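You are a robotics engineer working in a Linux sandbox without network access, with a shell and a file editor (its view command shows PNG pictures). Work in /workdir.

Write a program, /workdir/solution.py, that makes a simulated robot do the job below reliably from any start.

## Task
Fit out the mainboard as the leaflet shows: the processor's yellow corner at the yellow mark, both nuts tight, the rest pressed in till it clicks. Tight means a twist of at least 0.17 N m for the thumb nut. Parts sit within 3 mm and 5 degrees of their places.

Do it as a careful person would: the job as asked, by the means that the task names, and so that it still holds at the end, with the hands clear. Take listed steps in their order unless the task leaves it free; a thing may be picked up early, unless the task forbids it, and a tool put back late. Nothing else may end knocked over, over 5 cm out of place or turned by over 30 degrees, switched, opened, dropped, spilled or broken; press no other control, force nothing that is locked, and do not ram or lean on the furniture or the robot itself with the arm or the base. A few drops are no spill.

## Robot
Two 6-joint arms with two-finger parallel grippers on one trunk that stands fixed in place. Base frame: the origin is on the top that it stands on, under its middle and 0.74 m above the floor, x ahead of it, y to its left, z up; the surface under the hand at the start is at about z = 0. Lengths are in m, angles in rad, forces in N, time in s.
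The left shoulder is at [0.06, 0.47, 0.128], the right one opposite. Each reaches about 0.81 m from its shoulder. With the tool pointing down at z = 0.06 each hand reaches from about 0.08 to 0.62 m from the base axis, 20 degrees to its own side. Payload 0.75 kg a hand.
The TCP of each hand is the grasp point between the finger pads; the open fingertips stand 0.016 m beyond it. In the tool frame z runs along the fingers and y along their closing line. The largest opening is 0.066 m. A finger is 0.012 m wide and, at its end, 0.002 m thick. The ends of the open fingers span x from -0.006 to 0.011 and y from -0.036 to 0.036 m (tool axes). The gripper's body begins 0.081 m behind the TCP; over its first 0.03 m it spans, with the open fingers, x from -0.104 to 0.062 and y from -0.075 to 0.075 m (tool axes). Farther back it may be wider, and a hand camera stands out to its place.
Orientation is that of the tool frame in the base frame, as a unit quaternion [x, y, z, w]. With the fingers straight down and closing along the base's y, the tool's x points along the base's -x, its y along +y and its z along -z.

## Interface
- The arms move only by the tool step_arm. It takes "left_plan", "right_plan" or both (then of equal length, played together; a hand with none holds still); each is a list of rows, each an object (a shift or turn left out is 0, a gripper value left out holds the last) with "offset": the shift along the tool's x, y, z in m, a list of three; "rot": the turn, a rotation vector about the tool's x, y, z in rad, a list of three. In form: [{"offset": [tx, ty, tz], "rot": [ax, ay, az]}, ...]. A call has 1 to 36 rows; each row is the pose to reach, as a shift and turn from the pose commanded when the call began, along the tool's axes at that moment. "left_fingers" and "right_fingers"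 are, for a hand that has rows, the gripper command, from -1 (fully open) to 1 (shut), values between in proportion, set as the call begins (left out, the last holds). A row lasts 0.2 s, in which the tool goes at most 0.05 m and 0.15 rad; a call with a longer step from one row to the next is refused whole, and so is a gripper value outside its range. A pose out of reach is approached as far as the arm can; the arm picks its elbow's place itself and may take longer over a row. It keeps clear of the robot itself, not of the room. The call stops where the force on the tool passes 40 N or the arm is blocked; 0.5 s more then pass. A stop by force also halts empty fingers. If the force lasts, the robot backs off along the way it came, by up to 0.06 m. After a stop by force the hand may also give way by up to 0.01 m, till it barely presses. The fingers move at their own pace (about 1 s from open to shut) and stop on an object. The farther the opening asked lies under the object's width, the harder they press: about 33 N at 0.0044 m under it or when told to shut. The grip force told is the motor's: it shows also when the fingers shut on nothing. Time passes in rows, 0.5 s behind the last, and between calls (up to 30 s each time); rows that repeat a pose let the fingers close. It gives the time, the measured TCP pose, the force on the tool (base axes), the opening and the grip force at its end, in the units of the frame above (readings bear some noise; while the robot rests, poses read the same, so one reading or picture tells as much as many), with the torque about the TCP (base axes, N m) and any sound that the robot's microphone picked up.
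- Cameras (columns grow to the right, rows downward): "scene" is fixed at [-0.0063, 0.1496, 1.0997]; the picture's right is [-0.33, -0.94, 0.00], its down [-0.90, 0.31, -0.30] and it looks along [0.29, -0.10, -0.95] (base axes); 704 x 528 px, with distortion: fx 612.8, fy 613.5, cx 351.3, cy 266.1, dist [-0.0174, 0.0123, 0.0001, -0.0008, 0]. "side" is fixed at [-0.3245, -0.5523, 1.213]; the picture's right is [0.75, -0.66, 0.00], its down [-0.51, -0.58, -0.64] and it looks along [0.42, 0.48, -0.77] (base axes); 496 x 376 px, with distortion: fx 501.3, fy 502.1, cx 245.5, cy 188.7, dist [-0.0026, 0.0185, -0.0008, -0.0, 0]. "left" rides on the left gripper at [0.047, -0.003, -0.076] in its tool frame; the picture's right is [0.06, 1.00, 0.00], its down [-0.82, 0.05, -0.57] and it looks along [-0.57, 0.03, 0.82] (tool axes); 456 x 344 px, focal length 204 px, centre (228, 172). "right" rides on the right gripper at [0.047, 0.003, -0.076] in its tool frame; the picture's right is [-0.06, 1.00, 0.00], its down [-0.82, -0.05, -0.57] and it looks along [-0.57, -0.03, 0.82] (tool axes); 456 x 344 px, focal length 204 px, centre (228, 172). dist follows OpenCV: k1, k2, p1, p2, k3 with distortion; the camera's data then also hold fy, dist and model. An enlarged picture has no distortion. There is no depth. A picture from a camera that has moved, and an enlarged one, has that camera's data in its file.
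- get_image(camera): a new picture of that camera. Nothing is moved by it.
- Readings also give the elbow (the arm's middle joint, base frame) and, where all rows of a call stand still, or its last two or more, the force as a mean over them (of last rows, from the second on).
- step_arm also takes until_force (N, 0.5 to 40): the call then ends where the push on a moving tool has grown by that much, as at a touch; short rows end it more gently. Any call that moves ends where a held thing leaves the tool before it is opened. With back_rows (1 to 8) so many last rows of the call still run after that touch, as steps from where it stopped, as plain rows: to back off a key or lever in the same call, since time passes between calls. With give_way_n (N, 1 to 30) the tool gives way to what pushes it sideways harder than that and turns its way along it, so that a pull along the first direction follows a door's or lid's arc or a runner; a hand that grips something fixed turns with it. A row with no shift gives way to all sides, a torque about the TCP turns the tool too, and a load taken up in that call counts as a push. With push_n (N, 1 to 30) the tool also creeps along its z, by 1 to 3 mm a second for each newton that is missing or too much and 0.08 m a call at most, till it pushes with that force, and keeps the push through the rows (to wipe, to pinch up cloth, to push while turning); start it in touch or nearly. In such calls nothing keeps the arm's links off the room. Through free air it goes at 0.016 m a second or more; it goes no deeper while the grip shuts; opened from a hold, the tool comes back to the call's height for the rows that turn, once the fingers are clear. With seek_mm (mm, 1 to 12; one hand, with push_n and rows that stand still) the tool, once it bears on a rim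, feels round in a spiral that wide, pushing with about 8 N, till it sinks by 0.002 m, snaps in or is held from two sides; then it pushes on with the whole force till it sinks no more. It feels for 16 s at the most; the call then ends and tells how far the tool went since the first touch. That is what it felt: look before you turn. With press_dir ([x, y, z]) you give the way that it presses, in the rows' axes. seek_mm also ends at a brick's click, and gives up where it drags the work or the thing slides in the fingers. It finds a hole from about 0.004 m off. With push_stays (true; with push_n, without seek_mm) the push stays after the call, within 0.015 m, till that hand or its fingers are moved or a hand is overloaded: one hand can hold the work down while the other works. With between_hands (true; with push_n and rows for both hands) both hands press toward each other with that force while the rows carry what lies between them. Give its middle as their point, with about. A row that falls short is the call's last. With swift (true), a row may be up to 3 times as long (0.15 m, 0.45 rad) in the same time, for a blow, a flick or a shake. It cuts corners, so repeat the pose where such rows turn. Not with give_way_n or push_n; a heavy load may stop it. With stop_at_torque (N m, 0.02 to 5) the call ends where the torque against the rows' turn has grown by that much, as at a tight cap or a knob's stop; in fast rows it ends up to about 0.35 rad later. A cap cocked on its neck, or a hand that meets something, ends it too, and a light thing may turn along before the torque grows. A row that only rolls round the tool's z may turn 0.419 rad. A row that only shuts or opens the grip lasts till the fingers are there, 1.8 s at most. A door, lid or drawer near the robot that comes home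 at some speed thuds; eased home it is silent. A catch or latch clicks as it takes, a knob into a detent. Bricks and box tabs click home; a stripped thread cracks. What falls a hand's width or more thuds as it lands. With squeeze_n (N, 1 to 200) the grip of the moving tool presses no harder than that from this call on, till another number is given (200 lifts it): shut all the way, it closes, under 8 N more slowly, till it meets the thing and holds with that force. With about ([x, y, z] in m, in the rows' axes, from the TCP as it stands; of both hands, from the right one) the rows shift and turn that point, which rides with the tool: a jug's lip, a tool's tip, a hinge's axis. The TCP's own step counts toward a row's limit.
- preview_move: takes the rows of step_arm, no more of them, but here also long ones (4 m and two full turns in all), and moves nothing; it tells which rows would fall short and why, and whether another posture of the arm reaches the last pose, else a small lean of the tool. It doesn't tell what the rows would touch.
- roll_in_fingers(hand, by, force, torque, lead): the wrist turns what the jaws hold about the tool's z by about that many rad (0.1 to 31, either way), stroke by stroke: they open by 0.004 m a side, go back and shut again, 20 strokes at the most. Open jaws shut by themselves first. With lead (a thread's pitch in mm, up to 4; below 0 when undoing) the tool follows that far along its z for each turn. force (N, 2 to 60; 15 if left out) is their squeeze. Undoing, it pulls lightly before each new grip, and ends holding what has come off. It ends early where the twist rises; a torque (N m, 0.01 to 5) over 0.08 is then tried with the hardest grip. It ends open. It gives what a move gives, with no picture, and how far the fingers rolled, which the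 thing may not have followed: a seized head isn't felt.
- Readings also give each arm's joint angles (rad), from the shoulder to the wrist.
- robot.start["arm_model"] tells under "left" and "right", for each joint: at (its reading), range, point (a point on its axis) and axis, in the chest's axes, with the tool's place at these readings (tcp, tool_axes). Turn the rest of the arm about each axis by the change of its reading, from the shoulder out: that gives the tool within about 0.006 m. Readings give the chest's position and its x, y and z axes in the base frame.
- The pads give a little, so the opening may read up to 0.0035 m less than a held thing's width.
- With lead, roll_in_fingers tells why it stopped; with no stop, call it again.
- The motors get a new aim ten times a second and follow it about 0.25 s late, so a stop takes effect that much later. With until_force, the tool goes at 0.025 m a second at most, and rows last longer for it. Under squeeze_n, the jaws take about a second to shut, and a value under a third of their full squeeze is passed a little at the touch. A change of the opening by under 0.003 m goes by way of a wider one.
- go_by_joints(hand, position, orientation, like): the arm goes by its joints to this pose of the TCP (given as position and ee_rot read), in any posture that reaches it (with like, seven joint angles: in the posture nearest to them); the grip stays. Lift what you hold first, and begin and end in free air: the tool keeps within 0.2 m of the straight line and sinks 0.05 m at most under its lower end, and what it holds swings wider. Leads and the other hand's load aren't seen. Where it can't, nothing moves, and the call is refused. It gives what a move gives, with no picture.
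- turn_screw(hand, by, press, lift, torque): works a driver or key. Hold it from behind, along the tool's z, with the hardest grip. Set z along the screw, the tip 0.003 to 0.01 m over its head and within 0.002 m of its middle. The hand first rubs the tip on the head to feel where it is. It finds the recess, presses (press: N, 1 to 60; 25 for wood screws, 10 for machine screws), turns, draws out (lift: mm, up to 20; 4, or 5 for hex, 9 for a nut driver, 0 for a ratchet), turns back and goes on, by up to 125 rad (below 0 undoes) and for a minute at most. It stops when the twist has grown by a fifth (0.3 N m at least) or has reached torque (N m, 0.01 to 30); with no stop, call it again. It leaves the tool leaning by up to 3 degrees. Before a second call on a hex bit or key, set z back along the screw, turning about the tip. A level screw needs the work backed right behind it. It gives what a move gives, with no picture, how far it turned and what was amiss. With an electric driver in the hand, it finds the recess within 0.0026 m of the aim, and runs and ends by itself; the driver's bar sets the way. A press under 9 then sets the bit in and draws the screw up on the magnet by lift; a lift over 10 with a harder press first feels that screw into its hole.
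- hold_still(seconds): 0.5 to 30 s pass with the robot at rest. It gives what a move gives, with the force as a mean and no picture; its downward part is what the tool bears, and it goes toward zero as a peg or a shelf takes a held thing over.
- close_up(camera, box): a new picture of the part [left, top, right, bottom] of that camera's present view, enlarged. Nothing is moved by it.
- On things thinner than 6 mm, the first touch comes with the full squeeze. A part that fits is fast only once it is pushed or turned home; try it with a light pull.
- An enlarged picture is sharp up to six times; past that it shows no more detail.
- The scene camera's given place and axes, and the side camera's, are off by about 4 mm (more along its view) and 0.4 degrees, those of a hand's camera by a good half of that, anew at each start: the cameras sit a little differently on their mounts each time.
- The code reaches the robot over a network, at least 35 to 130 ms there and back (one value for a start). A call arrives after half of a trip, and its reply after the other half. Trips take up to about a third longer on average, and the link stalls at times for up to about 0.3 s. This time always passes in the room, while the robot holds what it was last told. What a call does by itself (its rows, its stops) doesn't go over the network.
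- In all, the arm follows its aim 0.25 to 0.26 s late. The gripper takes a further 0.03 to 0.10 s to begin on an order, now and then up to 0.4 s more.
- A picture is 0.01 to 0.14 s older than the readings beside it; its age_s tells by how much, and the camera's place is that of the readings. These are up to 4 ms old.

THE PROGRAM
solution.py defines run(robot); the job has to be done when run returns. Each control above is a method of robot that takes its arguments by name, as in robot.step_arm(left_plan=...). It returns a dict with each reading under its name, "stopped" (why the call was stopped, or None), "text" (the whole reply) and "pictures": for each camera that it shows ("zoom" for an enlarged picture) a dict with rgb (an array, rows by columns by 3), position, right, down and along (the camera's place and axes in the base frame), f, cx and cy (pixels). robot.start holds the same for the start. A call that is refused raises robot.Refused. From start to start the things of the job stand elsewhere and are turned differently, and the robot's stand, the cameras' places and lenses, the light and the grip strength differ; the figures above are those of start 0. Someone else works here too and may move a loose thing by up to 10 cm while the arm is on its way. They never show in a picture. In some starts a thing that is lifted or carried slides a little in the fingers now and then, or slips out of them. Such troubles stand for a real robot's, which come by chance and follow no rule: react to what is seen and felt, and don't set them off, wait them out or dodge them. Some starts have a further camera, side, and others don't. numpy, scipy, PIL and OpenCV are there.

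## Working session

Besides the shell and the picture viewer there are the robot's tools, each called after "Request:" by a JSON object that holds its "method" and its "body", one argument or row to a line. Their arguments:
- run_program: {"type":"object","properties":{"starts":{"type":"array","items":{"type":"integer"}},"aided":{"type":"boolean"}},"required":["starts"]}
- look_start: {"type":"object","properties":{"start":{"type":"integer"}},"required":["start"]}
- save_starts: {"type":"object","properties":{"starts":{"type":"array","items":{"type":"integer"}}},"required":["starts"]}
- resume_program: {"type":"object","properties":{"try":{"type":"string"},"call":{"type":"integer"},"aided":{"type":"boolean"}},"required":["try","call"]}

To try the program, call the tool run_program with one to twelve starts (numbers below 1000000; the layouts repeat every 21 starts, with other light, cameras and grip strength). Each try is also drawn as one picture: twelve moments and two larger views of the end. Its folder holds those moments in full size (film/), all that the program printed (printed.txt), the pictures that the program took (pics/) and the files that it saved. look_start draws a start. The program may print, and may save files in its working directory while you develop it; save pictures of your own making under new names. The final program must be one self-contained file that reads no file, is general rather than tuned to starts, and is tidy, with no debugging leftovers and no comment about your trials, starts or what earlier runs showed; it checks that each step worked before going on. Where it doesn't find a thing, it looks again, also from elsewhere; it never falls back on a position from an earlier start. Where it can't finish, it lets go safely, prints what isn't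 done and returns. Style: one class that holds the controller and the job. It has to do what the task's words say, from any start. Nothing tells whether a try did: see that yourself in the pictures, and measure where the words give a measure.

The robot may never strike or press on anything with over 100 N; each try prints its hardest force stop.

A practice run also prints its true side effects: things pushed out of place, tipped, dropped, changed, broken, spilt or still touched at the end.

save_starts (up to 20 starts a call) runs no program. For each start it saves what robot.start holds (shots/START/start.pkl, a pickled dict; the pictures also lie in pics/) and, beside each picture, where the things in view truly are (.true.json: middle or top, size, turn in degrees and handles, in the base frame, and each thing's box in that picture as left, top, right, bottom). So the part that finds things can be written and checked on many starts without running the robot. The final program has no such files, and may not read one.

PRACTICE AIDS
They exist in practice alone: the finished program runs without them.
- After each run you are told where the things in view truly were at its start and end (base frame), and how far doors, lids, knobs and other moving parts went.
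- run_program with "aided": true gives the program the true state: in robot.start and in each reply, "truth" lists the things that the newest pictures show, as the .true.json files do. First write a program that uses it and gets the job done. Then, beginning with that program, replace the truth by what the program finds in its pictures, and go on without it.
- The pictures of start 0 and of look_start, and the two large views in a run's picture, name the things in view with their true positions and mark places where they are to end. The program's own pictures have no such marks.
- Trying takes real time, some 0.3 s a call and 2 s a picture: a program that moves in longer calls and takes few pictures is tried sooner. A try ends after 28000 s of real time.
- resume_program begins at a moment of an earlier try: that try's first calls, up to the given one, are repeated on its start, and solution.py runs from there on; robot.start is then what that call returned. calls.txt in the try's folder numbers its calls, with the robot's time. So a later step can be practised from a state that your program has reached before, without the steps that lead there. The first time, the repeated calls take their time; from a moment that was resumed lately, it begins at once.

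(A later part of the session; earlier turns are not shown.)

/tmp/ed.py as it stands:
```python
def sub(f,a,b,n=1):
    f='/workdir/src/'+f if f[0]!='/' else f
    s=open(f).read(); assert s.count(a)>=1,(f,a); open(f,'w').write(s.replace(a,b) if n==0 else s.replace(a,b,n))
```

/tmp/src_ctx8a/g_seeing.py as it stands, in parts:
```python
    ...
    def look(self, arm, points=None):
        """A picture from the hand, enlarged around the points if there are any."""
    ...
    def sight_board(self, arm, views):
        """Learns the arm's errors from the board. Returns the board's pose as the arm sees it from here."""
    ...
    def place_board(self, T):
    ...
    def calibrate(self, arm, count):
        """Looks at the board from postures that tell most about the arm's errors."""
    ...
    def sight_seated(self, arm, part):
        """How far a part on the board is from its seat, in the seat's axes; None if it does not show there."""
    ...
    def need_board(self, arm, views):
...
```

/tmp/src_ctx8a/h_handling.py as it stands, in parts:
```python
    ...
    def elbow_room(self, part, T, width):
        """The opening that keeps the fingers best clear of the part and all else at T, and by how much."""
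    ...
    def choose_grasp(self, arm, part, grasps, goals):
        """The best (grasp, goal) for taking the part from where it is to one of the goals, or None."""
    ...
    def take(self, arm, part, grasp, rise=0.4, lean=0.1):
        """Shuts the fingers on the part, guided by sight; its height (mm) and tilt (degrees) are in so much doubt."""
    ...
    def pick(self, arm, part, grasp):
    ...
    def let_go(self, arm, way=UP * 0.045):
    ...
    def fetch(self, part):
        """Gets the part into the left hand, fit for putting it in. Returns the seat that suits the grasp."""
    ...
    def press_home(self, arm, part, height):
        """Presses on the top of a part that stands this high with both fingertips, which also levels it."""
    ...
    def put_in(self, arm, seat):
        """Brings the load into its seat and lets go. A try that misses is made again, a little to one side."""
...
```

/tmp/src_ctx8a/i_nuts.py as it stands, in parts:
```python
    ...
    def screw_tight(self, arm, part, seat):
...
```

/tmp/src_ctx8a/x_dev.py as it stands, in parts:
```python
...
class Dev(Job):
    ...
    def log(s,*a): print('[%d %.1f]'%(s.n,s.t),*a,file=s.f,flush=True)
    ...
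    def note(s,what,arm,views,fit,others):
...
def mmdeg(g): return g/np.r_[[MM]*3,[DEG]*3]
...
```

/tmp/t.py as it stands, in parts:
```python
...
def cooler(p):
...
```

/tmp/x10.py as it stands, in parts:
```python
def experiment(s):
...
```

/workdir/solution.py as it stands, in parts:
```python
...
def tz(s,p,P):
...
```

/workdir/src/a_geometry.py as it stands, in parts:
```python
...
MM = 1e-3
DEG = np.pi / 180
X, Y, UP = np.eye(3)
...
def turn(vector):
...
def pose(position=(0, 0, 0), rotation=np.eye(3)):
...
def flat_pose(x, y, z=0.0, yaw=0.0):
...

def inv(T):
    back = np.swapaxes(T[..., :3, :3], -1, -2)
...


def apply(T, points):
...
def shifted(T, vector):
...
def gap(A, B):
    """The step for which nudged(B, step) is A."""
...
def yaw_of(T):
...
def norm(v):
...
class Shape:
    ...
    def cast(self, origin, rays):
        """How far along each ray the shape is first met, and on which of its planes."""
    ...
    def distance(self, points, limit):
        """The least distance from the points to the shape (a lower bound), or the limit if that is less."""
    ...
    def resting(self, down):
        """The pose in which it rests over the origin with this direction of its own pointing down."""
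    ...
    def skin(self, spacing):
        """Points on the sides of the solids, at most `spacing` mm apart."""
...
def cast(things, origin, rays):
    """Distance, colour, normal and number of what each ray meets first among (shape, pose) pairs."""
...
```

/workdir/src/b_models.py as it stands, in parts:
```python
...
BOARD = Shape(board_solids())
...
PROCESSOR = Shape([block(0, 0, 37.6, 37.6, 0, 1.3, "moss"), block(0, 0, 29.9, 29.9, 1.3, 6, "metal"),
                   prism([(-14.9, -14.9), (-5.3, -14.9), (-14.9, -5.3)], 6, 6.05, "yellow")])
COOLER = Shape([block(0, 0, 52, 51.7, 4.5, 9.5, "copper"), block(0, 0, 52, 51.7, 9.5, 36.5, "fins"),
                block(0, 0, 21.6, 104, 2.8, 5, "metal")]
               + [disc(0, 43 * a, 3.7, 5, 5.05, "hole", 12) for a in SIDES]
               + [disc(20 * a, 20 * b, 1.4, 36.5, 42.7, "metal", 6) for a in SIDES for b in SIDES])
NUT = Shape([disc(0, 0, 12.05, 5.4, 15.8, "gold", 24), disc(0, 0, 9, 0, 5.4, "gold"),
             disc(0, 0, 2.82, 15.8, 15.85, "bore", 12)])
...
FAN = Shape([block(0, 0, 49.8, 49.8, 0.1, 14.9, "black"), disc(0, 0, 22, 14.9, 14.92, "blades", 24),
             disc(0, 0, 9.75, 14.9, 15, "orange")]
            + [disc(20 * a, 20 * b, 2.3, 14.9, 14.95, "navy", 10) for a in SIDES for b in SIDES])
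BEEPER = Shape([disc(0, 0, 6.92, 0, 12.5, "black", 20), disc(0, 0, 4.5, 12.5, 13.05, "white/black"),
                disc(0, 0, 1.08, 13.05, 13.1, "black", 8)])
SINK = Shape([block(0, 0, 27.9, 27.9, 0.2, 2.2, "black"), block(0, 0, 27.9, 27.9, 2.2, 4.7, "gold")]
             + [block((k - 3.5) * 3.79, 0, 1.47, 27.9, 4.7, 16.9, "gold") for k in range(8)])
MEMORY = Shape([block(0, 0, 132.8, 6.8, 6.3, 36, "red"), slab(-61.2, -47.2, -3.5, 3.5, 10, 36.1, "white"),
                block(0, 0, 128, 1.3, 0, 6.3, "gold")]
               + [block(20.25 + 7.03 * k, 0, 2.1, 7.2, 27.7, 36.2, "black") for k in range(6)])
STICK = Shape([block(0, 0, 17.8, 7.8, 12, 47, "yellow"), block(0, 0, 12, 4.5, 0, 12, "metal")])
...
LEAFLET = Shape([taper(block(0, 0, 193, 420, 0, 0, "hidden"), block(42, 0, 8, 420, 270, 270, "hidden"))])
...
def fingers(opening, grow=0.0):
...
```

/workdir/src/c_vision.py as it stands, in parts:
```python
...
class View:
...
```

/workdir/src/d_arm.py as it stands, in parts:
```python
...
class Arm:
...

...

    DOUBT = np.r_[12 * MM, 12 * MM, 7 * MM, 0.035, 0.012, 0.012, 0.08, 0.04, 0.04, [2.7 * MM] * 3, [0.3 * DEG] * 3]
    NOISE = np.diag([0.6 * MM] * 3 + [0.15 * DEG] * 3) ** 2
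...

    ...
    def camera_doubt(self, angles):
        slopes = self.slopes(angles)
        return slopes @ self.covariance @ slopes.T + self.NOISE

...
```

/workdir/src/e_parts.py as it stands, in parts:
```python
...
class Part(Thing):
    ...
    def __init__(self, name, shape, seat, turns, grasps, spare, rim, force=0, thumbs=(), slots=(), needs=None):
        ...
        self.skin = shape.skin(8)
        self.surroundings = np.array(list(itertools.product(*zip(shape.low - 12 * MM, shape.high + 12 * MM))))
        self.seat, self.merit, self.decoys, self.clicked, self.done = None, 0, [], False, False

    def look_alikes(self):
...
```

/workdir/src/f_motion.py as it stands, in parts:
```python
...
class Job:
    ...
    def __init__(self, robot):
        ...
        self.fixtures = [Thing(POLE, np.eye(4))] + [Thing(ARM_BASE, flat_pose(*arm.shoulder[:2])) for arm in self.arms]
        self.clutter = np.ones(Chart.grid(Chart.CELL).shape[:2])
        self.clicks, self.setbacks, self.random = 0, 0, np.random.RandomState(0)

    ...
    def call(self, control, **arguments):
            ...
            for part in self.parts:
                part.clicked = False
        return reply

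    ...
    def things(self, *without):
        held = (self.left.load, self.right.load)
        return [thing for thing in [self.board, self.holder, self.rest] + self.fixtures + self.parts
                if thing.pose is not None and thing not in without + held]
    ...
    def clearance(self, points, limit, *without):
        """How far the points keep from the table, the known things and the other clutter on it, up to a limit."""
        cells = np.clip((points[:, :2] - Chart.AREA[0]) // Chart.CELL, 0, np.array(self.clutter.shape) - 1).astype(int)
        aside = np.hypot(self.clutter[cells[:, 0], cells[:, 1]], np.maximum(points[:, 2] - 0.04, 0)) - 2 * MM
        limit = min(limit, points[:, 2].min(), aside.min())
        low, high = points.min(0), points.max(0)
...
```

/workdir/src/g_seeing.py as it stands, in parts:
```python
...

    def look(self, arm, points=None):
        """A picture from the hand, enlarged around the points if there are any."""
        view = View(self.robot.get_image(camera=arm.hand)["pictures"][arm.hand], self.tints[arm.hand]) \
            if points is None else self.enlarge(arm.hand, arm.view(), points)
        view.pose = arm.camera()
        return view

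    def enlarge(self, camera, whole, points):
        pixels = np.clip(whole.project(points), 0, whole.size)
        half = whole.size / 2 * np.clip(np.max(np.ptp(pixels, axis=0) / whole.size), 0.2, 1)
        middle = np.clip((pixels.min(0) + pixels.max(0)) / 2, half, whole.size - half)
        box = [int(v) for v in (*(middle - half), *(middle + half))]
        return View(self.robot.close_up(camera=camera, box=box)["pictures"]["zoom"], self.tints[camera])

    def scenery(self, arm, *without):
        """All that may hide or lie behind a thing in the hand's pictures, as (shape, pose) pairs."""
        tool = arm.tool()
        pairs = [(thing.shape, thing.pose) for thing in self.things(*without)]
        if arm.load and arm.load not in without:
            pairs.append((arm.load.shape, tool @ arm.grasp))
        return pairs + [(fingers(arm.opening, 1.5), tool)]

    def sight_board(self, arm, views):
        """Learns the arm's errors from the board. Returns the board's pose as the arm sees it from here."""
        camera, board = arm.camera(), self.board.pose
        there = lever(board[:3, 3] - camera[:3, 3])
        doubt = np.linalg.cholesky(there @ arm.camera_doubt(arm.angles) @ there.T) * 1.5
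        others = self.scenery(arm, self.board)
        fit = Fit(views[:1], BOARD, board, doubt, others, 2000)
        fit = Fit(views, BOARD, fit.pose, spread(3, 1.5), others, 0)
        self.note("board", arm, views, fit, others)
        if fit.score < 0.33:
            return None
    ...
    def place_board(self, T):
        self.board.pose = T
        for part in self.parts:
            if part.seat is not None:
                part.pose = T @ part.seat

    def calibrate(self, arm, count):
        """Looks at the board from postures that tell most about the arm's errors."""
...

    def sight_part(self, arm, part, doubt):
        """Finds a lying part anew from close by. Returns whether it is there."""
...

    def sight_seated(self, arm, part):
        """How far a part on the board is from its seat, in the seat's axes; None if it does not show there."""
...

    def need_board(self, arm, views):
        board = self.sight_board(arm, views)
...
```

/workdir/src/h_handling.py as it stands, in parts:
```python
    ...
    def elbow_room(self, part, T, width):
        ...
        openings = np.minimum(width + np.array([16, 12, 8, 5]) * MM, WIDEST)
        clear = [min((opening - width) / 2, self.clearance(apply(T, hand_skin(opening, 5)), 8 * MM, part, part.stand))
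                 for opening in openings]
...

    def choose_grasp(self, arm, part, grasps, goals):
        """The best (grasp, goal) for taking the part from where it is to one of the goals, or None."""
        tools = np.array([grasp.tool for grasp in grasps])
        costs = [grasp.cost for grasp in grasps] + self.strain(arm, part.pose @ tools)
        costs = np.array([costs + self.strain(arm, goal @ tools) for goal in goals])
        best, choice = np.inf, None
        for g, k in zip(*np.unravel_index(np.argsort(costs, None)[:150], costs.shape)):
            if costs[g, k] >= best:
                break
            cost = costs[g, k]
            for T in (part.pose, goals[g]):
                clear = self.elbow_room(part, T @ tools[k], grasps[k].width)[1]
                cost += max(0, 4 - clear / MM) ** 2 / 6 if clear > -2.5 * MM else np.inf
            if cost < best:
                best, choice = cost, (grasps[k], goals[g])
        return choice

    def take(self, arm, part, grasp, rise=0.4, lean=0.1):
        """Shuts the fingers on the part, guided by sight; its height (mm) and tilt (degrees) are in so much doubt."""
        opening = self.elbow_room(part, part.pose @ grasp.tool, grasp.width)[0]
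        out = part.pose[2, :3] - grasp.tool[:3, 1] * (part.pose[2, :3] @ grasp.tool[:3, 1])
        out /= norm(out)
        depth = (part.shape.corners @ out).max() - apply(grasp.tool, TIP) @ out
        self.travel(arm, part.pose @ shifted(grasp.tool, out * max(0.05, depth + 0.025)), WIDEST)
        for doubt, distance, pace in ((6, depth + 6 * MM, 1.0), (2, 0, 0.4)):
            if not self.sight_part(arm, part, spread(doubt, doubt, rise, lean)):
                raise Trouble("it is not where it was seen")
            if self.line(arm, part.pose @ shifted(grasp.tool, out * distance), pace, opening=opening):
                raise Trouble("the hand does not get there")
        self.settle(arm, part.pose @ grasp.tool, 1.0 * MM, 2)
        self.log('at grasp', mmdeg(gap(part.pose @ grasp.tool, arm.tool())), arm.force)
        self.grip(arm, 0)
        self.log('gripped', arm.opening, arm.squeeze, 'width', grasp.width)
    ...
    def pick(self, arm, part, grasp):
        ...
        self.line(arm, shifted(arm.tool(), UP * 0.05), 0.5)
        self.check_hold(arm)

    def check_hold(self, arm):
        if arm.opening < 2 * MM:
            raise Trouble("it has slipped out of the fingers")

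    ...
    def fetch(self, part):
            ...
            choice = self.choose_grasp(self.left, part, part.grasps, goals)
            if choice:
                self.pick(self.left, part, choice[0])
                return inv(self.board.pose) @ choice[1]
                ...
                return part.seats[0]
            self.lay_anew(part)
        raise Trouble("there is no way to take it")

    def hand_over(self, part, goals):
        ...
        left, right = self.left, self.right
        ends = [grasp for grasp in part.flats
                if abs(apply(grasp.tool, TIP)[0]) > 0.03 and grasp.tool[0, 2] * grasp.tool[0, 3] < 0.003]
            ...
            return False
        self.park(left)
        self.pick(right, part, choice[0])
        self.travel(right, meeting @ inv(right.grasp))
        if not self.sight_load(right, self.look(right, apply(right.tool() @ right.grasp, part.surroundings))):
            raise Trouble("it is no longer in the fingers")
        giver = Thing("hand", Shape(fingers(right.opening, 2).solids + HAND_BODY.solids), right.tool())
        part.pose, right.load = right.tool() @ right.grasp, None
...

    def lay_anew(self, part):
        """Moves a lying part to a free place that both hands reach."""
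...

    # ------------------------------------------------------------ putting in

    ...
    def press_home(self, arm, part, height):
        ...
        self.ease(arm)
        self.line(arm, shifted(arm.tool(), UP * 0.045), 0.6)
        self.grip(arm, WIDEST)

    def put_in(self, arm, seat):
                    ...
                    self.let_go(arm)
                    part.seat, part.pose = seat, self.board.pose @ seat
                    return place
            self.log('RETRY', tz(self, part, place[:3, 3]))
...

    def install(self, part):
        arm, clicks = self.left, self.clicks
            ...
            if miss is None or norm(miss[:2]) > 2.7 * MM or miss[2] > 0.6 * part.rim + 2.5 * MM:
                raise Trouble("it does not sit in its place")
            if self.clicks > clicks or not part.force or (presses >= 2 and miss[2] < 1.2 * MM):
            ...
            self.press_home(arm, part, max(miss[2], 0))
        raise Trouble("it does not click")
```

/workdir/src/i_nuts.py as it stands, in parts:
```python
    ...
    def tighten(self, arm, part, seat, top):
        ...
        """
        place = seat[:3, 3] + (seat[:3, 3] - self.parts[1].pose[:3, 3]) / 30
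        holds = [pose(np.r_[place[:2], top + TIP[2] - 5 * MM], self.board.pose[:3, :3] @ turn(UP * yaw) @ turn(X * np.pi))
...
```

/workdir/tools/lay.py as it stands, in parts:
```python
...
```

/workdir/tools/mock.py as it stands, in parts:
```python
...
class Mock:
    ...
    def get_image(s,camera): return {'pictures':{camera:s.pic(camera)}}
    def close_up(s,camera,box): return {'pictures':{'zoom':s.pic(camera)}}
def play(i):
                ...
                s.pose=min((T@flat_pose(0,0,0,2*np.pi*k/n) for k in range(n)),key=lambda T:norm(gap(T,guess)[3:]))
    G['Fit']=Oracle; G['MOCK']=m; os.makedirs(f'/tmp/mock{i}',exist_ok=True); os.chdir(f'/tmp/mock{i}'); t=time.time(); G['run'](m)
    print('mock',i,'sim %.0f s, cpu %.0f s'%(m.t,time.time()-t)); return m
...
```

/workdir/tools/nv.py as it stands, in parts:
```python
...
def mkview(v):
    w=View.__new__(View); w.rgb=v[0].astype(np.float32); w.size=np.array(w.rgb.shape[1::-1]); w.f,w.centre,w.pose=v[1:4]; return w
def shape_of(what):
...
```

```bash
cd /workdir; cat > src/g_finding.py <<'E'

    # ------------------------------------------------------------ finding things

    def shoot(self, camera, box):
        """An enlarged picture of a part of a camera's view."""
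        picture = self.call("close_up", camera=camera, box=[int(v) for v in box])["pictures"]["zoom"]
        if camera == "scene":
            return View(picture, self.tints[camera], self.left.body() + self.right.body())
        arm = getattr(self, camera)
        view = View(picture, self.tints[camera], [(fingers(arm.opening, 1.5), arm.tool())])
        view.pose = arm.camera()
        return view

    def chart(self, camera, whole):
        """Takes enlarged pictures of all the table that shows in a camera's whole view."""
        pixels = whole.project(Chart.grid(0.02).reshape(-1, 3))
        pixels, size = pixels[whole.holds(pixels)], whole.size / 2.6
        last = np.maximum(pixels.max(0) - size, 0)
        first = np.minimum(pixels.min(0), last)
        corners = itertools.product(*map(np.linspace, first, last, 2 + ((last - first) / (0.82 * size)).astype(int)))
        boxes = [(*corner, *(corner + size)) for corner in corners
                 if np.all(abs(pixels - corner - size / 2) < 0.41 * size, 1).any()]
        return Chart([self.shoot(camera, box) for box in [(0, 0, *whole.size)] + boxes])

    def charts(self):
        """Yields charts of the table: by the scene camera with the left arm in two places, then by the left hand."""
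        for swung in (0.75, 1.9):
            self.park(self.right), self.park(self.left, swung)
            self.overview = self.chart("scene", View(self.robot.start["pictures"]["scene"]))
            self.leaflets += [Thing(LEAFLET, T) for T in self.overview.leaflets()
                              if all(abs(T[1, 3] - known.pose[1, 3]) > 0.3 for known in self.leaflets)]
            self.place_board(self.spot(self.overview, self.board))
            if self.board.pose is not None:
                self.holder.pose = self.spot(self.overview, self.holder)
                yield self.overview
        if self.board.pose is None:
            raise Trouble("the board is nowhere to be seen")
        self.employ(self.left)
        for place in ((0.22, 0.3, 0), (0.42, 0.44, 0), (0.44, 0.14, 0), (0.2, -0.02, 0), (0.4, -0.08, 0)):
            self.face(self.left, np.array(place), 0.3)
            chart = self.chart("left", self.left.view())
            if self.holder.pose is None:
                self.holder.pose = self.spot(chart, self.holder)
            yield chart

    def survey(self, wanted, upset=False):
        """Looks for these parts till all are surely found; they may have been upset."""
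        for number, chart in enumerate(self.charts()):
            for fallen in (False, False, True)[:2 + upset]:
                self.identify(chart, [part for part in wanted if part.merit < SURE], fallen)
            if all(part.merit >= SURE for part in wanted) and (self.leaflets or number):
                break
        self.clutter = self.overview.clutter(self.scenery())

    def spot(self, chart, thing):
        """The pose of the board or the holder; it stays what it was unless the chart clearly shows another."""
        others = self.scenery(self.board, self.holder, *self.parts)
        (likeness, guess), = chart.candidates(thing.shape, yawed(np.eye(4), 1), 1, chart.hidden_by(others))
        fit = max((Fit(chart.views[:1], thing.shape, guess @ T, spread(4, 6, 0.1, 0.05), others, 800)
                   for T in yawed(np.eye(4), 1)[::6]), key=lambda fit: fit.score)
        self.log('spot', len(thing.shape.solids), '%.2f %.2f' % (likeness, fit.score), fit.pose[:2, 3] * 1e3, yaw_of(fit.pose) / DEG)
        if likeness < 0.33 or fit.score < 0.25:
            return thing.pose
        if thing.pose is not None and norm(apply(fit.pose, thing.shape.corners) - apply(thing.pose, thing.shape.corners)).max() < 6 * MM:
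            return thing.pose
        return flat_pose(*fit.pose[:2, 3], 0, yaw_of(fit.pose))

    def matches(self, chart, part, fallen):
        """The places in a chart that look like the part, as it is laid out or else fallen, each as (merit, pose)."""
        unsure = [other for other in self.parts if other.merit < SURE]
        on_board = chart.hidden_by([(BOARD, self.board.pose)])
        barred = chart.hidden_by(self.scenery(self.board, self.holder, self.rest, *unsure) + part.decoys)
        rests = [T for rest in (part.faces if fallen else part.rests)
                 for T in yawed(rest, len(part.seats) if rest[2, 2] > 0.9 else 1)]
        guesses = chart.candidates(part.shape, rests, 5, barred | on_board)
        if fallen:
            guesses += chart.candidates(part.shape, shifted(np.array(rests), UP * 0.024), 3, barred | ~on_board)
        guesses = [(likeness, T, spread(4, 6, 4, 8) if fallen or T[2, 2] < 0.9 else spread(4, 6, 0.4, 0.1))
                   for likeness, T in guesses]
        if self.holder.pose is not None and not fallen:
            guesses += [(0.8, self.holder.pose @ slot, spread(1.5, 1, 0.4, 0.5)) for slot in part.slots]
        others, found = self.scenery(self.rest, *unsure), []
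        for likeness, T, doubt in guesses:
            view = chart.view_of(part.shape, T)
            fit = locate(view, part.shape, T, doubt, others, 600)
            found.append((likeness * fit.score * hue_match(view, part.shape, fit.pose, others), fit.pose))
        return found

    def identify(self, chart, parts, fallen):
        """Gives these parts the best places in a chart that no other part has a better claim to."""
        kinds = {part.shape: part for part in parts}
        found = {shape: self.matches(chart, part, fallen) for shape, part in kinds.items()}
        claims = [(merit, T, part) for part in parts for merit, T in found[part.shape]]
        for merit, T, part in sorted(claims, key=lambda claim: -claim[0]):
            rivals = [other for other in self.parts if other is not part and other.pose is not None
                      and other.shape.distance(apply(inv(other.pose) @ T, part.shape.middle[None]), MM) < MM]
            if merit > max([0.04, part.merit] + [other.merit for other in rivals]):
                for other in rivals:
                    other.pose, other.merit = None, 0
                part.pose, part.merit = T, merit
        self.log('identify', fallen, *['%s %.2f %s' % (p.name, p.merit, p.pose is not None and (np.round(apply(p.pose, p.shape.middle) * 1e3), np.round(p.pose[2, :3], 1))) for p in parts]) if parts else None

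    def inspect(self, part):
        """Looks at a loose part from close by, and finds just how it lies. Returns whether it is there."""
        middle, others = apply(part.pose, part.shape.middle), self.scenery(part, self.rest)
        still = spread(5, 5, 0.4, 0.1) if part.pose[2, 2] > 0.999 else spread(5, 5, 3, 4)
        for _ in range(2):
            self.face(self.left, middle, 0.17)
            view = self.look(self.left, apply(part.pose, part.around(0.04)))
            fits = [(locate(view, part.shape, part.pose @ twin, doubt, others, 2000), handicap)
                    for twin in part.look_alikes() for doubt, handicap in ((still, 0), (spread(6, 6, 7, 10), 0.07))]
            merits = [(fit.score - handicap) * hue_match(view, part.shape, fit.pose, others) for fit, handicap in fits]
            fit = fits[np.argmax(merits)][0]
            self.note('inspect ' + part.name, self.left, [view], fit, others)
            self.log('  merits', np.array(merits), mmdeg(gap(fit.pose, part.pose)))
            if max(merits) > 0.22:
                part.pose, part.merit = fit.pose, 1
                return True
        return False

    def find(self, part):
        """Makes sure where a loose part is; if it is not where it was, the whole table is searched."""
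        if part.pose is None or not self.inspect(part):
            part.pose, part.merit = None, 0
            self.survey([part], upset=True)
            if part.pose is None or not self.inspect(part):
                part.decoys = [] if part.pose is None else part.decoys + [(part.shape, part.pose)]
                part.pose, part.merit = None, 0
                raise Trouble("it is nowhere to be seen")
E
python3 - <<'E'
exec(open('/tmp/ed.py').read())
sub('a_geometry.py','''def inv(T):''','''def yawed(T, turns):
    """The pose turned about the vertical in steps of 15 degrees, for a thing that looks the same in so many turns."""
    return [flat_pose(0, 0, 0, k * np.pi / 12) @ T for k in range(24 // turns)]


def inv(T):''')
sub('e_parts.py','''        self.surroundings = np.array(list(itertools.product(*zip(shape.low - 12 * MM, shape.high + 12 * MM))))
''','')
sub('e_parts.py','''self.clicked, self.done = None, 0, [], False, False
''','''self.fast, self.done = None, 0, [], False, False

    def around(self, margin=12 * MM):
        return np.array(list(itertools.product(*zip(self.shape.low - margin, self.shape.high + margin))))

    def has_entered(self, miss):
        """Whether it has found its way in, if it is by this step off its seat."""
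        if self.shape is PROCESSOR:
            return abs(miss[:2]).max() < 1.1 * MM and miss[2] + self.shape.high[0] * abs(miss[3:5]).sum() < 1.9 * MM
        highest = 3.5 * MM if self.shape is COOLER else 0.6 * self.rim + 2.5 * MM
        return norm(miss[:2]) < 2.7 * MM and miss[2] < highest and norm(miss[3:5]) < 10 * DEG
''')
sub('f_motion.py','''                part.clicked = False''','''                part.fast = part.fast and not part.force''')
sub('f_motion.py','''        self.clutter = np.ones(Chart.grid(Chart.CELL).shape[:2])''','''        self.leaflets, self.overview, self.clutter = [], None, np.ones(Chart.grid(Chart.CELL).shape[:2])''')
sub('f_motion.py','''+ self.fixtures + self.parts''','''+ self.fixtures + self.leaflets + self.parts''')
f='/workdir/src/g_seeing.py'
s=open(f).read()
a=s.index('    def look('); b=s.index('    def sight_board')
s=s[:a]+'''    def look(self, arm, points=None):
        """A picture from the hand, enlarged around the points if there are any."""
        whole = arm.view()
        pixels = np.array([(0, 0), whole.size]) if points is None else np.clip(whole.project(points), 0, whole.size)
        half = whole.size / 2 * np.clip(np.max(np.ptp(pixels, axis=0) / whole.size), 0.2, 1)
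        middle = np.clip((pixels.min(0) + pixels.max(0)) / 2, half, whole.size - half)
        return self.shoot(arm.hand, (*(middle - half), *(middle + half)))

    def vantages(self, arm, centre, near, far, lean):
        """Postures in which the hand's camera looks at a point from so far away, leaning by up to so much."""
        around, spin, leans, distances = self.random.rand(4, 4000, 1)
        back = turn(UP * around * 2 * np.pi) @ turn(X * leans * lean)
        tools = pose(centre + back[..., 2] * (near + (far - near) * distances),
                     back @ turn(UP * spin * 2 * np.pi) @ turn(X * (np.pi + 0.15))) @ inv(arm.mount)
        postures, margin = arm.solve(tools), 0.03 if arm.calibrated else 0.06
        postures = [angles for angles in postures[(arm.room(postures) > 0.15) & (abs(postures[:, 3]) < 1.3)][:200]
                    if self.clearance(apply(arm.tool(angles), hand_skin(WIDEST, 15)), margin) >= margin
                    and not arm.fouls_base(angles, WIDEST)]
        if not postures:
            raise Trouble("the hand's camera cannot be brought there")
        return np.array(postures)

    def face(self, arm, centre, distance, lean=0.2):
        """Brings the hand's camera to look at a point from about so far and so steeply, and from a new side."""
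        postures = self.vantages(arm, centre, distance - 0.02, distance + 0.12, 0.9)
        sights = arm.camera(postures)[:, :3, 3] - centre
        cost = (abs(np.arccos(sights[:, 2] / norm(sights)) - lean) + 6 * abs(norm(sights) - distance)
                + 0.2 * abs(postures - arm.angles).max(1) + (norm(sights + centre - arm.camera()[:3, 3]) < 0.05)
                + 2 * (cast(self.scenery(), centre + UP * 0.03, sights - UP * 0.03)[0] < 1))
        self.travel(arm, arm.tool(postures[cost.argmin()]), WIDEST)

'''+s[b:]
a=s.index('    def calibrate'); b=s.index('    def sight_part')
s=s[:a]+'''    def calibrate(self, arm):
        """Looks at the board from postures that tell most about the arm's errors, till they are well known."""
        far = np.clip(norm(self.board.pose[:3, 3] - arm.shoulder) / 0.25 - 2, 0, 1)
        postures = self.vantages(arm, self.board.pose[:3, 3], 0.22, 0.3 + 0.1 * far, 0.7 + 0.3 * far)
        for _ in range(min(12, len(postures))):
            gain = np.linalg.slogdet(arm.camera_doubt(postures))[1]
            best = np.argmax(gain - 1.2 * abs(postures - arm.angles).max(1))
            self.travel(arm, arm.tool(postures[best]), WIDEST)
            self.sight_board(arm, [self.look(arm), self.look(arm, apply(self.board.pose, BOARD.corners * 0.6))])
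            postures = np.delete(postures, best, 0)
            if len(arm.sightings) >= 6:
                arm.calibrated = True
                self.log('errors', arm.hand, arm.errors * 1e3)
                return
        raise Trouble("the hand's camera does not find the board")

'''+s[b:]
a=s.index('    def sight_seated'); b=s.index('    def need_board')
s=s[:a]+'''    def sight_seated(self, arm, part, board=None):
        """How far a part on the board is from its seat, in the seat's axes, and that seat's pose as the arm sees it."""
        view = self.look(arm, apply(self.board.pose @ part.seat, part.around()))
        if board is None:
            board = self.need_board(arm, [self.look(arm), view])
        others = [(shape, board @ inv(self.board.pose) @ T) for shape, T in self.scenery(part)]
        fit = Fit([view], part.shape, board @ part.seat, spread(1.5, 1.5, 3, 2), others, 1500)
        self.note('seated ' + part.name, arm, [view], fit, others)
        miss = gap(inv(board @ part.seat) @ fit.pose, np.eye(4))
        self.log('SEATED', part.name, '%.2f' % fit.score, mmdeg(miss))
        return (miss if fit.score > 0.25 else np.ones(6)), board @ part.seat

'''+s[b:]
s=s.replace('self.scenery(arm, ','self.scenery(').replace('part.surroundings','part.around()')
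s=s.replace('''        self.board.pose = T
        for part in self.parts:
            if part.seat''','''        self.board.pose = T
        for part in self.parts:
            if part.seat''')
open(f,'w').write(s)
sub('d_arm.py','''slopes @ self.covariance @ slopes.T + self.NOISE''','''slopes @ self.covariance @ np.swapaxes(slopes, -1, -2) + self.NOISE''')
sub('d_arm.py','12 * MM, 12 * MM, 7 * MM','15 * MM, 15 * MM, 7 * MM')

f='/workdir/src/h_handling.py'
s=open(f).read().replace('part.surroundings','part.around()').replace('part.flats','part.spare').replace(', part, part.stand))',', part))').replace('Thing("hand", ','Thing(')
a=s.index('    def choose_grasp'); b=s.index('    def take(')
s=s[:a]+'''    def choose_grasp(self, arm, part, grasps, goals):
        """The best (grasp, goal) for taking the part from where it is to one of the goals, or None.

        After a setback, chance has a say in the choice.
        """
        strains = self.strain(arm, part.pose @ np.array([grasp.tool for grasp in grasps]))
        grasps = [grasp._replace(cost=grasp.cost + strain + self.random.rand() * min(self.setbacks, 3))
                  for grasp, strain in zip(grasps, strains) if strain < np.inf]
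        for T in (part.pose,) if len(grasps) else ():
            grasps = [grasp._replace(cost=grasp.cost + self.crowding(arm, part, T, grasp))
                      for grasp in sorted(grasps, key=lambda grasp: grasp.cost)[:120]]
        if not (grasps and len(goals)):
            return None
        tools = np.array([grasp.tool for grasp in grasps])
        costs = np.array([[grasp.cost for grasp in grasps] + self.strain(arm, goal @ tools) for goal in goals])
        best, choice = np.inf, None
        for g, k in zip(*np.unravel_index(np.argsort(costs, None)[:200], costs.shape)):
            if costs[g, k] >= best:
                break
            cost = costs[g, k] + self.crowding(arm, part, goals[g], grasps[k])
            if cost < best:
                best, choice = cost, (grasps[k], goals[g])
        return choice

    def crowding(self, arm, part, T, grasp):
        """A cost for the want of room round the hand when it holds the part at T."""
        opening, clear = self.elbow_room(part, T @ grasp.tool, grasp.width)
        if clear < -2.5 * MM or arm.fouls_base(arm.solve(T @ grasp.tool), opening):
            return np.inf
        return max(0, 4 - clear / MM) ** 2 / 6

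'''.replace('''        for T in (part.pose,) if len(grasps) else ():
            grasps = [grasp._replace(cost=grasp.cost + self.crowding(arm, part, T, grasp))
                      for grasp in sorted(grasps, key=lambda grasp: grasp.cost)[:120]]
''','''        grasps = [grasp._replace(cost=grasp.cost + self.crowding(arm, part, part.pose, grasp))
                  for grasp in sorted(grasps, key=lambda grasp: grasp.cost)[:120]]
''')+s[b:]
s=s.replace('''        self.check_hold(arm)

    def check_hold''','''        self.check_hold(arm)
        if part.shape is PROCESSOR and 8 * MM < part.pose[2, 3] < 18 * MM:
            self.rest.pose = part.pose

    def check_hold''')
s=s.replace('''        self.park(left)
        self.pick(right''','''        self.employ(right)
        self.pick(right''')
s=s.replace('''            if choice:
                self.pick(self.left''','''            if choice:
                self.pick(self.left''').replace('''            self.lay_anew(part)
''','''            self.lay_anew(part)
            self.find(part)
''')
a=s.index('    def lay_anew'); b=s.index('    # ------------------------------------------------------------ putting in')
s=s[:a]+'''    def free_places(self, part, faces, shared):
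        """Poses in which the part would rest on one of these faces, with room round it; if asked, for both hands."""
        spots = np.array(list(itertools.product(np.arange(0.14, 0.45, 0.03), np.arange(-0.06, 0.5, 0.03), [0])))
        spots = spots[(spots[:, 0] < 0.28) & (spots[:, 1] < 0.04)] if shared else spots
        rooms = [self.clearance(spot[None] * (1, 1, 0) + UP * 0.01 + ring * 0.03, 0.01, part) for spot in spots for ring in [np.array([X, Y, -X, -Y])]]
        places = [shifted(T, spot) for spot in spots[np.argsort(np.negative(rooms) + 0.02 * norm(spots - (0.25, 0.2, 0)))[:8]]
                  for face in faces for T in yawed(face, 1)[::3]]
        return [T for T in places if self.clearance(apply(T, part.skin) * (1, 1, 0) + UP * 0.012, 0.012, part) >= 0.012]

    def lay(self, arm, goal):
        """Sets the load down on the table."""
        self.travel(arm, shifted(goal, UP * 0.03) @ inv(arm.grasp))
        self.line(arm, goal @ inv(arm.grasp), 0.3, wrench=np.zeros(6))
        self.let_go(arm)
        self.employ(self.left)

    def lay_anew(self, part):
        """Moves a part to where it is better to take: a flat one to between the arms, any other towards upright."""
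        for faces in (part.faces[1:3],) if part.slots else (part.faces[:1], part.faces[1:5]):
            for arm in self.arms:
                goals = self.free_places(part, faces, part.shape is not STICK and bool(part.slots) or arm is self.right)
                choice = self.choose_grasp(arm, part, part.spare, goals)
                if choice:
                    self.employ(arm)
                    self.pick(arm, part, choice[0])
                    return self.lay(arm, choice[1])
        raise Trouble("neither hand can take it")

    def put_aside(self, arm):
        """Sets the load down at a free place, the way up that it is held."""
        part = arm.load
        part.pose = arm.tool() @ arm.grasp
        goals = self.free_places(part, [max(part.faces, key=lambda face: face[2, :3] @ part.pose[2, :3])], False)
        choice = self.choose_grasp(arm, part, [Grasp(inv(arm.grasp), arm.opening, 0)], goals)
        if choice:
            return self.lay(arm, choice[1])
        below = self.clearance(np.vstack([apply(part.pose, part.skin), apply(arm.tool(), hand_skin(WIDEST, 15))]), 0.3)
        self.line(arm, shifted(arm.tool(), -UP * below), 0.3)
        self.let_go(arm)

'''+s[b:]
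s=s[:s.index('    def install(')].rstrip()+'\n'
s=s.replace('''part.seat, part.pose = seat, self.board.pose @ seat
                    return place''','''part.seat, part.pose, part.fast = seat, self.board.pose @ seat, self.clicks > clicks
                    return''')
s=s.replace('''        self.line(arm, shifted(arm.tool(), UP * 0.045), 0.6)
        self.grip(arm, WIDEST)
''','''        self.line(arm, shifted(arm.tool(), UP * 0.045), 0.6)
        part.fast = part.fast or self.clicks > clicks
''')
open(f,'w').write(s)
sub('i_nuts.py','self.parts[1].pose','self.cooler.pose')
sub('i_nuts.py','''0.6)
                return
''','''0.6)
                part.fast = True
                return
''')
E
cat > src/j_job.py <<'E'

    # ------------------------------------------------------------ the whole job

    def install(self, part):
        """One try at bringing a part into its seat and making it fast there."""
        arm = self.left
        self.employ(arm)
        if part.shape is FAN and part.seat is None:
            self.face(arm, apply(self.cooler.pose, COOLER.middle), 0.17)
            miss = self.sight_seated(arm, self.cooler)[0]
            if self.cooler.has_entered(miss):
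                part.seats = [self.cooler.seat @ flat_pose(*miss[:2], 36.5 * MM, miss[5]) @ T for T in yawed(np.eye(4), 1)[::6]]
        if part.seat is None:
            self.find(part)
            misses = [gap(inv(self.board.pose @ seat) @ part.pose, np.eye(4)) for seat in part.seats]
            part.seat = next((seat for seat, miss in zip(part.seats, misses)
                              if part.has_entered(miss) and abs(miss[5]) < max(5, 1.3 * len(misses)) * DEG), None)
        else:
            self.face(arm, apply(part.pose, part.shape.middle), 0.17)
        if part.seat is None:
            self.put_in(arm, self.fetch(part))
        self.fasten(arm, part)

    def fasten(self, arm, part):
        """Checks by sight that a part has entered its seat, and presses or screws it home."""
        for presses in range(5):
            self.grip(arm, WIDEST)
            miss, seat = self.sight_seated(arm, part)
            if not part.has_entered(miss):
                part.seat, part.fast = None, False
                raise Trouble("it does not sit in its place")
            if part.shape is NUT and not part.fast:
                return self.screw_tight(arm, part, seat)
            if not part.force or (miss[2] < 1.8 * MM or presses) and part.fast or presses >= 2 and miss[2] < 1.2 * MM:
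                part.fast = True
                return None
            self.press_home(arm, part, max(miss[2], 0))
        raise Trouble("it does not click")

    def recover(self):
        """Draws both hands back from where a step broke off, and puts down what they still hold."""
        for arm in self.arms:
            if arm.opening < 2 * MM:
                arm.load = None
        for arm in sorted(self.arms, key=lambda arm: arm.load is not None):
            arm.aim = arm.angles - arm.sag
            try:
                if arm.load:
                    self.follow(arm, arm.rising(arm.tool(), 0.12), 0.5)
                    self.employ(arm)
                    self.put_aside(arm)
                elif self.clearance(apply(arm.tool(), hand_skin(arm.opening, 15)), 0.03) < 0.03 or self.right.load:
                    self.grip(arm, min(arm.opening + 8 * MM, WIDEST), squeeze_n=200)
                    self.line(arm, arm.tool() @ pose(-UP * 0.06), 0.5)
            except Trouble as trouble:
                self.log('recover', trouble)
                continue

    def persist(self, part):
        """Tries a part again and again. Returns why it is not done, or None."""
        why = None
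        for self.setbacks in range(6):
            try:
                self.log('=====', part.name, self.setbacks); self.save(part)
                return self.install(part)
            except Trouble as trouble:
                why = str(trouble)
                self.log('TROUBLE', why)
                self.recover()
        return why

    def review(self, parts):
        """Looks over the board from several sides. Returns those of the parts that were not seen to sit well."""
        arm, centre = self.left, self.board.pose[:3, 3] + UP * 0.04
        for lean in (0.6, 0.3, 0.6):
            if parts:
                self.face(arm, centre, 0.24, lean)
                board = self.need_board(arm, [self.look(arm)])
                misses = [self.sight_seated(arm, part, board)[0] for part in parts]
                parts = [part for part, miss in zip(parts, misses)
                         if not (part.fast and part.has_entered(miss) and miss[2] < 2 * MM)]
        return parts

    def fit_out(self, undone):
        """Does the steps in the leaflet's order; `undone` keeps, for each part not yet in, the reason why."""
        self.survey(self.parts)
        self.employ(self.right)
        cards = sorted(self.parts[8:10], key=lambda card: 1 if card.pose is None else card.pose[1, 3])
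        for part in self.parts[:8] + cards + self.parts[10:]:
            why = f"the {part.needs} is not in" if part.needs in undone else self.persist(part)
            if why:
                undone[part.name] = why
            else:
                del undone[part.name]
        self.log('REVIEW')
        for part in self.review([part for part in self.parts[1:] if part.name not in undone]):
            why = self.persist(part)
            if why:
                undone[part.name] = why

    def work(self):
        undone = {part.name: "the work broke off before it" for part in self.parts}
        try:
            self.fit_out(undone)
        except Trouble as trouble:
            print(f"The work broke off: {trouble}.")
            self.recover()
        for arm in self.arms:
            try:
                self.park(arm)
            except Trouble as trouble:
                print(f"The {arm.hand} hand is not parked: {trouble}.")
        for name, why in undone.items():
            print(f"Not done: the {name} ({why}).")
        if not undone:
            print("The mainboard is fitted out.")
E
sed -n '/def free_places/,/return \[T for T in places/p' src/h_handling.py
```

```text
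    def free_places(self, part, faces, shared):
        """Poses in which the part would rest on one of these faces, with room round it; if asked, for both hands."""
        spots = np.array(list(itertools.product(np.arange(0.14, 0.45, 0.03), np.arange(-0.06, 0.5, 0.03), [0])))
        spots = spots[(spots[:, 0] < 0.28) & (spots[:, 1] < 0.04)] if shared else spots
        rooms = [self.clearance(spot[None] * (1, 1, 0) + UP * 0.01 + ring * 0.03, 0.01, part) for spot in spots for ring in [np.array([X, Y, -X, -Y])]]
        places = [shifted(T, spot) for spot in spots[np.argsort(np.negative(rooms) + 0.02 * norm(spots - (0.25, 0.2, 0)))[:8]]
                  for face in faces for T in yawed(face, 1)[::3]]
        return [T for T in places if self.clearance(apply(T, part.skin) * (1, 1, 0) + UP * 0.012, 0.012, part) >= 0.012]
```

```bash
cd /workdir; python3 - <<'E'
exec(open('/tmp/ed.py').read())
import re
f='src/h_handling.py'; s=open(f).read()
a=s.index('        rooms = [self.clearance'); b=s.index('    def lay(self')
s=s[:a]+'''        rooms = [self.distance(spot[None] + UP * 5 * MM, 0.08, part) - 0.05 * norm(spot - (0.25, 0.2, 0)) for spot in spots]
        places = [shifted(T, spot) for spot in spots[np.argsort(rooms)[-8:]] for face in faces for T in yawed(face, 1)[::3]]
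        return [T for T in places if self.distance(apply(T, part.skin) * (1, 1, 0.3), 0.012, part) >= 0.012]

'''+s[b:]
open(f,'w').write(s)
for f in('src/h_handling.py','src/i_nuts.py'):
    s=open(f).read(); s=re.sub(r', tz\(self, [\w.]+, [\w.]+\[:3, 3\]\)','',s); assert 'tz(' not in s; open(f,'w').write(s)
sub('f_motion.py','''        """How far the points keep from the table, the known things and the other clutter on it, up to a limit."""
''','''        """How far the points keep from the table and all that is on it, up to a limit."""
        return self.distance(points, min(limit, points[:, 2].min()), *without)

    def distance(self, points, limit, *without):
        """How far the points keep from the known things and from other clutter, up to a limit."""
''')
sub('f_motion.py','''limit = min(limit, points[:, 2].min(), aside.min())''','''limit = min(limit, aside.min())''')
sub('/workdir/tools/mock.py',"return {'pictures':{'zoom':s.pic(camera)}}","return {'text':'','pictures':{'zoom':s.pic(camera)}}")
sub('/workdir/tools/mock.py',"    G['Fit']=Oracle;","""    def survey(s,wanted,upset=False):
        s.park(s.right); s.park(s.left); s.place_board(m.board[1]); s.log('SURVEY')
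        if s.holder.pose is None: s.holder.pose=[x[1] for x in m.things if x[0] is STICK][0]@pose((-.046,-.03,-.005)); s.leaflets=[Thing(LEAFLET,flat_pose(.62,.18))]
        for p in wanted:
            c=[x[1] for x in m.things if x[0] is p.shape and not any(q.pose is not None and norm((q.pose-x[1])[:3,3])<.004 for q in s.parts)]
            if c: p.pose,p.merit=c[0],1
    def tighten(s,arm,part,seat,top): return True
    def spin_down(s,arm,seat):
        for x in m.things:
            if x[0] is NUT and norm((x[1]-seat)[:2,3])<.004: x[1][2,3]=.034
        return .049
    G['Job'].survey=survey; G['Job'].tighten=tighten; G['Job'].spin_down=spin_down; G['hue_match']=lambda *a:1
    if os.environ.get('UPSET'):
        rs=np.random.RandomState(i)
        for x in m.things:
            if x[0] in(COOLER,NUT,BEEPER,FAN,SINK,STICK,MEMORY) and rs.rand()<.6:
                while True:
                    T=flat_pose(rs.uniform(.12,.45),rs.uniform(0,.45),0,rs.uniform(0,6.3))@x[0].resting([Y,-Y,X,UP][rs.randint(2 if x[0] in(MEMORY,STICK) else 4) if x[0] not in(FAN,COOLER) else [2,3][rs.randint(2)]])
                    if norm(T[:2,3]-(.06,.47))>.2 and all(y is x or y[0].distance(apply(inv(y[1]),apply(T,x[0].skin(8))*(1,1,0)+UP*.005),.025)>=.025 for y in m.things) and norm(T[:2,3]-[y[1] for y in m.things if y[0] is STICK][0][:2,3]-(0,.04))>.13: break
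                x[1]=T; print('upset',x[2],np.round(T[2,:3]),np.round(T[:2,3],2))
    G['Fit']=Oracle;""")
E
cat > src/x_dev.py <<'E'
import pickle, time, os, traceback
np.set_printoptions(precision=2,suppress=True,linewidth=220)
class Dev(Job):
    def __init__(s,robot):
        super().__init__(robot); s.f=open('log.txt','w'); s.notes=[]; s.n=0; s.t=robot.start['time']; s.calls=[]; s.truth={}; s.t0=time.time()
    def log(s,*a): print('[%d %.1f]'%(s.n,s.t),*a,file=s.f,flush=True)
    def call(s,control,**k):
        s.n+=1; r=super().call(control,**k); s.t=r.get('time',s.t)
        for t in r.get('truth') or []: s.truth.setdefault(t['name'],[]).append((s.n,t))
        if control=='close_up':
            if 'heard' in r['text']: s.log('IMAGE heard',r['text'][-200:])
            return r
        s.calls.append((s.n,control,{a:b for a,b in k.items() if 'plan' not in a},s.left.aim.copy(),s.left.angles.copy(),s.left.force,r['text']))
        extra=[l for l in r['text'].splitlines() if not l.startswith(('left_','right_','time','chest','truth','left joints allow','right joints allow','stops so far'))]
        if extra or r['stopped']: s.log('  reply',control,r['stopped'],'|',' '.join(extra)[:400])
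        return r
    def note(s,what,arm,views,fit,others):
        s.notes.append(dict(n=s.n,what=what,hand=arm and arm.hand,views=[(cv2.imencode('.jpg',np.clip(v.rgb,0,255).astype(np.uint8),[1,97,cv2.IMWRITE_JPEG_SAMPLING_FACTOR,0x111111])[1],v.f,v.centre,v.pose.copy()) for v in views],pose=fit.pose,score=fit.score,
            others=[([k for k,v in globals().items() if v is sh] or [sh.solids],T) for sh,T in list(others)+views[0].blinds],tool=arm and arm.tool(),angles=arm and arm.angles,opening=arm and arm.opening))
        s.log('fit',len(s.notes)-1,what,'score %.2f count %d'%(fit.score,fit.count))
    def save(s,part):
        if "MOCK" in globals(): return
        arms={a.hand:dict({k:v for k,v in a.__dict__.items() if k not in('lens','load')},load=a.load and a.load.name) for a in s.arms}
        parts=[{k:getattr(p,k) for k in('pose','seat','seats','merit','fast')} for p in s.parts]
        pickle.dump(dict(arms=arms,parts=parts,n=s.n,things=[t.pose for t in(s.board,s.holder,s.rest)],leaflets=[t.pose for t in s.leaflets],clutter=s.clutter.astype(np.float16)),open('%s%d.pkl'%(part.name.replace(' ','_'),s.setbacks),'wb'))
        s.dump()
    def dump(s):
        if "MOCK" not in globals(): pickle.dump(dict(notes=s.notes,calls=s.calls,truth=s.truth),open('log.pkl','wb'))
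def mmdeg(g): return g/np.r_[[MM]*3,[DEG]*3]
def where(s,a,seat): return mmdeg(gap(inv(seat)@a.tool()@a.grasp,np.eye(4)))
def revive(robot,run,name):
    class F:
        start=pickle.load(open(f'/workdir/runs/{run}/start.pkl','rb'))
        def __getattr__(_,n): return getattr(robot,n)
    s=Dev(F()); S=pickle.load(open(f'/workdir/runs/{run}/{name}.pkl','rb'))
    for a in s.arms: a.__dict__.update(S['arms'][a.hand]); a.load=a.load and [p for p in s.parts if p.name==a.load][0]
    for p,d in zip(s.parts,S['parts']): p.__dict__.update(d)
    s.board.pose,s.holder.pose,s.rest.pose=S['things']; s.leaflets=[Thing(LEAFLET,T) for T in S['leaflets']]; s.clutter=S['clutter'].astype(float); s.n=S['n']; return s
def run(robot):
    if 'RESUME' in globals(): s=revive(robot,*RESUME)
    else:
        if "MOCK" not in globals(): pickle.dump(dict(robot.start),open('start.pkl','wb'))
        s=Dev(robot)
    try: experiment(s) if 'experiment' in globals() else s.work()
    except Exception: s.log(traceback.format_exc()); print("CRASH")
    s.log('END real %.0f cpu %.0f'%(time.time()-s.t0,time.process_time())); s.dump()
E
sed -i 's/w.rgb=v\[0\].astype(np.float32);/w.blinds=[]; w.rgb=(v[0] if v[0].ndim==3 else cv2.imdecode(v[0],1)).astype(np.float32);/' tools/nv.py
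cat > /tmp/sum.sh <<'E'
cd /workdir; for i in "$@"; do OMP_NUM_THREADS=1 python3 tools/mock.py $i 2>&1 | tr '\n' ';' | cut -c1-600; echo;  grep -E "TROU|Error|recover|File" /tmp/mock$i/log.txt | sed 's/\[[^]]*\]//' | uniq -c | head -6 | cut -c1-200; done
E
python3 tools/build.py src/x_dev.py; (bash /tmp/sum.sh 0 4 > /tmp/o1 2>&1 & bash /tmp/sum.sh 10 7 > /tmp/o2 2>&1; wait); cat /tmp/o1 /tmp/o2
```

```text
1822 lines
The mainboard is fitted out.;mock 0 sim 676 s, cpu 14 s;

      1  TROUBLE the fingers did not get hold of it
The mainboard is fitted out.;mock 4 sim 834 s, cpu 16 s;

      1  TROUBLE the fingers did not get hold of it
      2  TROUBLE it does not go in
Not done: the network card (neither hand can take it).;mock 10 sim 558 s, cpu 13 s;

      6  TROUBLE neither hand can take it
The mainboard is fitted out.;mock 7 sim 759 s, cpu 14 s;

      1  TROUBLE it does not go in
```

```bash
cd /workdir; grep -B12 -m2 TROU /tmp/mock0/log.txt | cut -c1-170 | tail -14;  grep -B22 -m1 "does not go" /tmp/mock7/log.txt | cut -c1-170 | head -12; grep  "=====\|TROU" /tmp/mock7/log.txt /tmp/mock4/log.txt| grep -B1 TROU; python3 -c "
import sys; sys.path.insert(0,'tools')
from lay import layout
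for t in layout(10): print(t['name'],t['centre'],t['yaw'],t['tilt']) if 'card' in t['name'] or 'stick' in t['name'] or 'memo' in t['name'] else 0"
```

```text
[357 518.8]   reply step_arm None | heard: snap
[358 519.8]   reply step_arm None | heard: snap
[363 524.6] fit 111 board score 0.80 count 99
[363 524.6] fit 112 seated sound card score 0.80 count 99
[363 524.6] SEATED sound card 0.80 [-0.    0.    0.   -0.33  0.66  0.  ]
[363 524.6] ===== heat sink 0
[365 529.8] fit 113 inspect heat sink score 0.80 count 99
[365 529.8]   merits [0.8  0.73 0.8  0.73] [0. 0. 0. 0. 0. 0.]
[367 534.0] fit 114 heat sink score 0.80 count 99
[369 535.8] fit 115 heat sink score 0.80 count 99
[370 537.0] at grasp [ 0.02  0.13 -0.    0.02 -0.   -0.03] [0 0 0]
[371 538.6] gripped 0.0 0 width 0.027899999999999998
[371 538.6] TROUBLE the fingers did not get hold of it
[460 649.2] grasp change [ 0. -0.  0.  0.  0. -0.]
[460 649.2] fit 146 board score 0.80 count 99
[463 650.6] fit 147 held boot stick score 0.80 count 99
[463 650.6]   firm 0.80 loose 0.80 [0. 0. 0. 0. 0. 0.]
[463 650.6] grasp change [ 0.  0. -0. -0. -0. -0.]
[463 650.6] fit 148 board score 0.80 count 99
[466 653.8] touch [-0.16  0.26  8.02 -0.03 -0.01 -0.06] [0 0 0]
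[467 656.0]   bear 5.0 [-0.2   1.25  3.21  0.3   0.3  -0.08] [0 0 0]
[468 658.2]   bear 11.0 [-3.42  5.2  -8.48  0.64  0.08 -0.36] [0 0 0]
[469 659.2] RETRY
[473 662.0] fit 149 held boot stick score 0.80 count 99
[473 662.0]   firm 0.80 loose 0.80 [0. 0. 0. 0. 0. 0.]
/tmp/mock7/log.txt:[385 566.6] ===== boot stick 0
/tmp/mock7/log.txt:[483 673.6] TROUBLE it does not go in
--
/tmp/mock4/log.txt:[339 477.0] ===== heat sink 0
/tmp/mock4/log.txt:[347 491.8] TROUBLE the fingers did not get hold of it
--
/tmp/mock4/log.txt:[372 525.0] ===== boot stick 0
/tmp/mock4/log.txt:[475 633.4] TROUBLE it does not go in
/tmp/mock4/log.txt:[481 643.2] ===== boot stick 1
/tmp/mock4/log.txt:[577 743.0] TROUBLE it does not go in
memory module [0.376, -0.029, 0.028] -85.0 0
memory module [0.379, -0.069, 0.028] -85.0 0
network card [0.486, -0.117, 0.014] -144.0 66
sound card [0.161, -0.038, 0.006] -35.0 90
boot stick [0.382, -0.104, 0.029] -85.0 0
arcade stick case [0.33, -0.44, 0.026] -90.0 0
```

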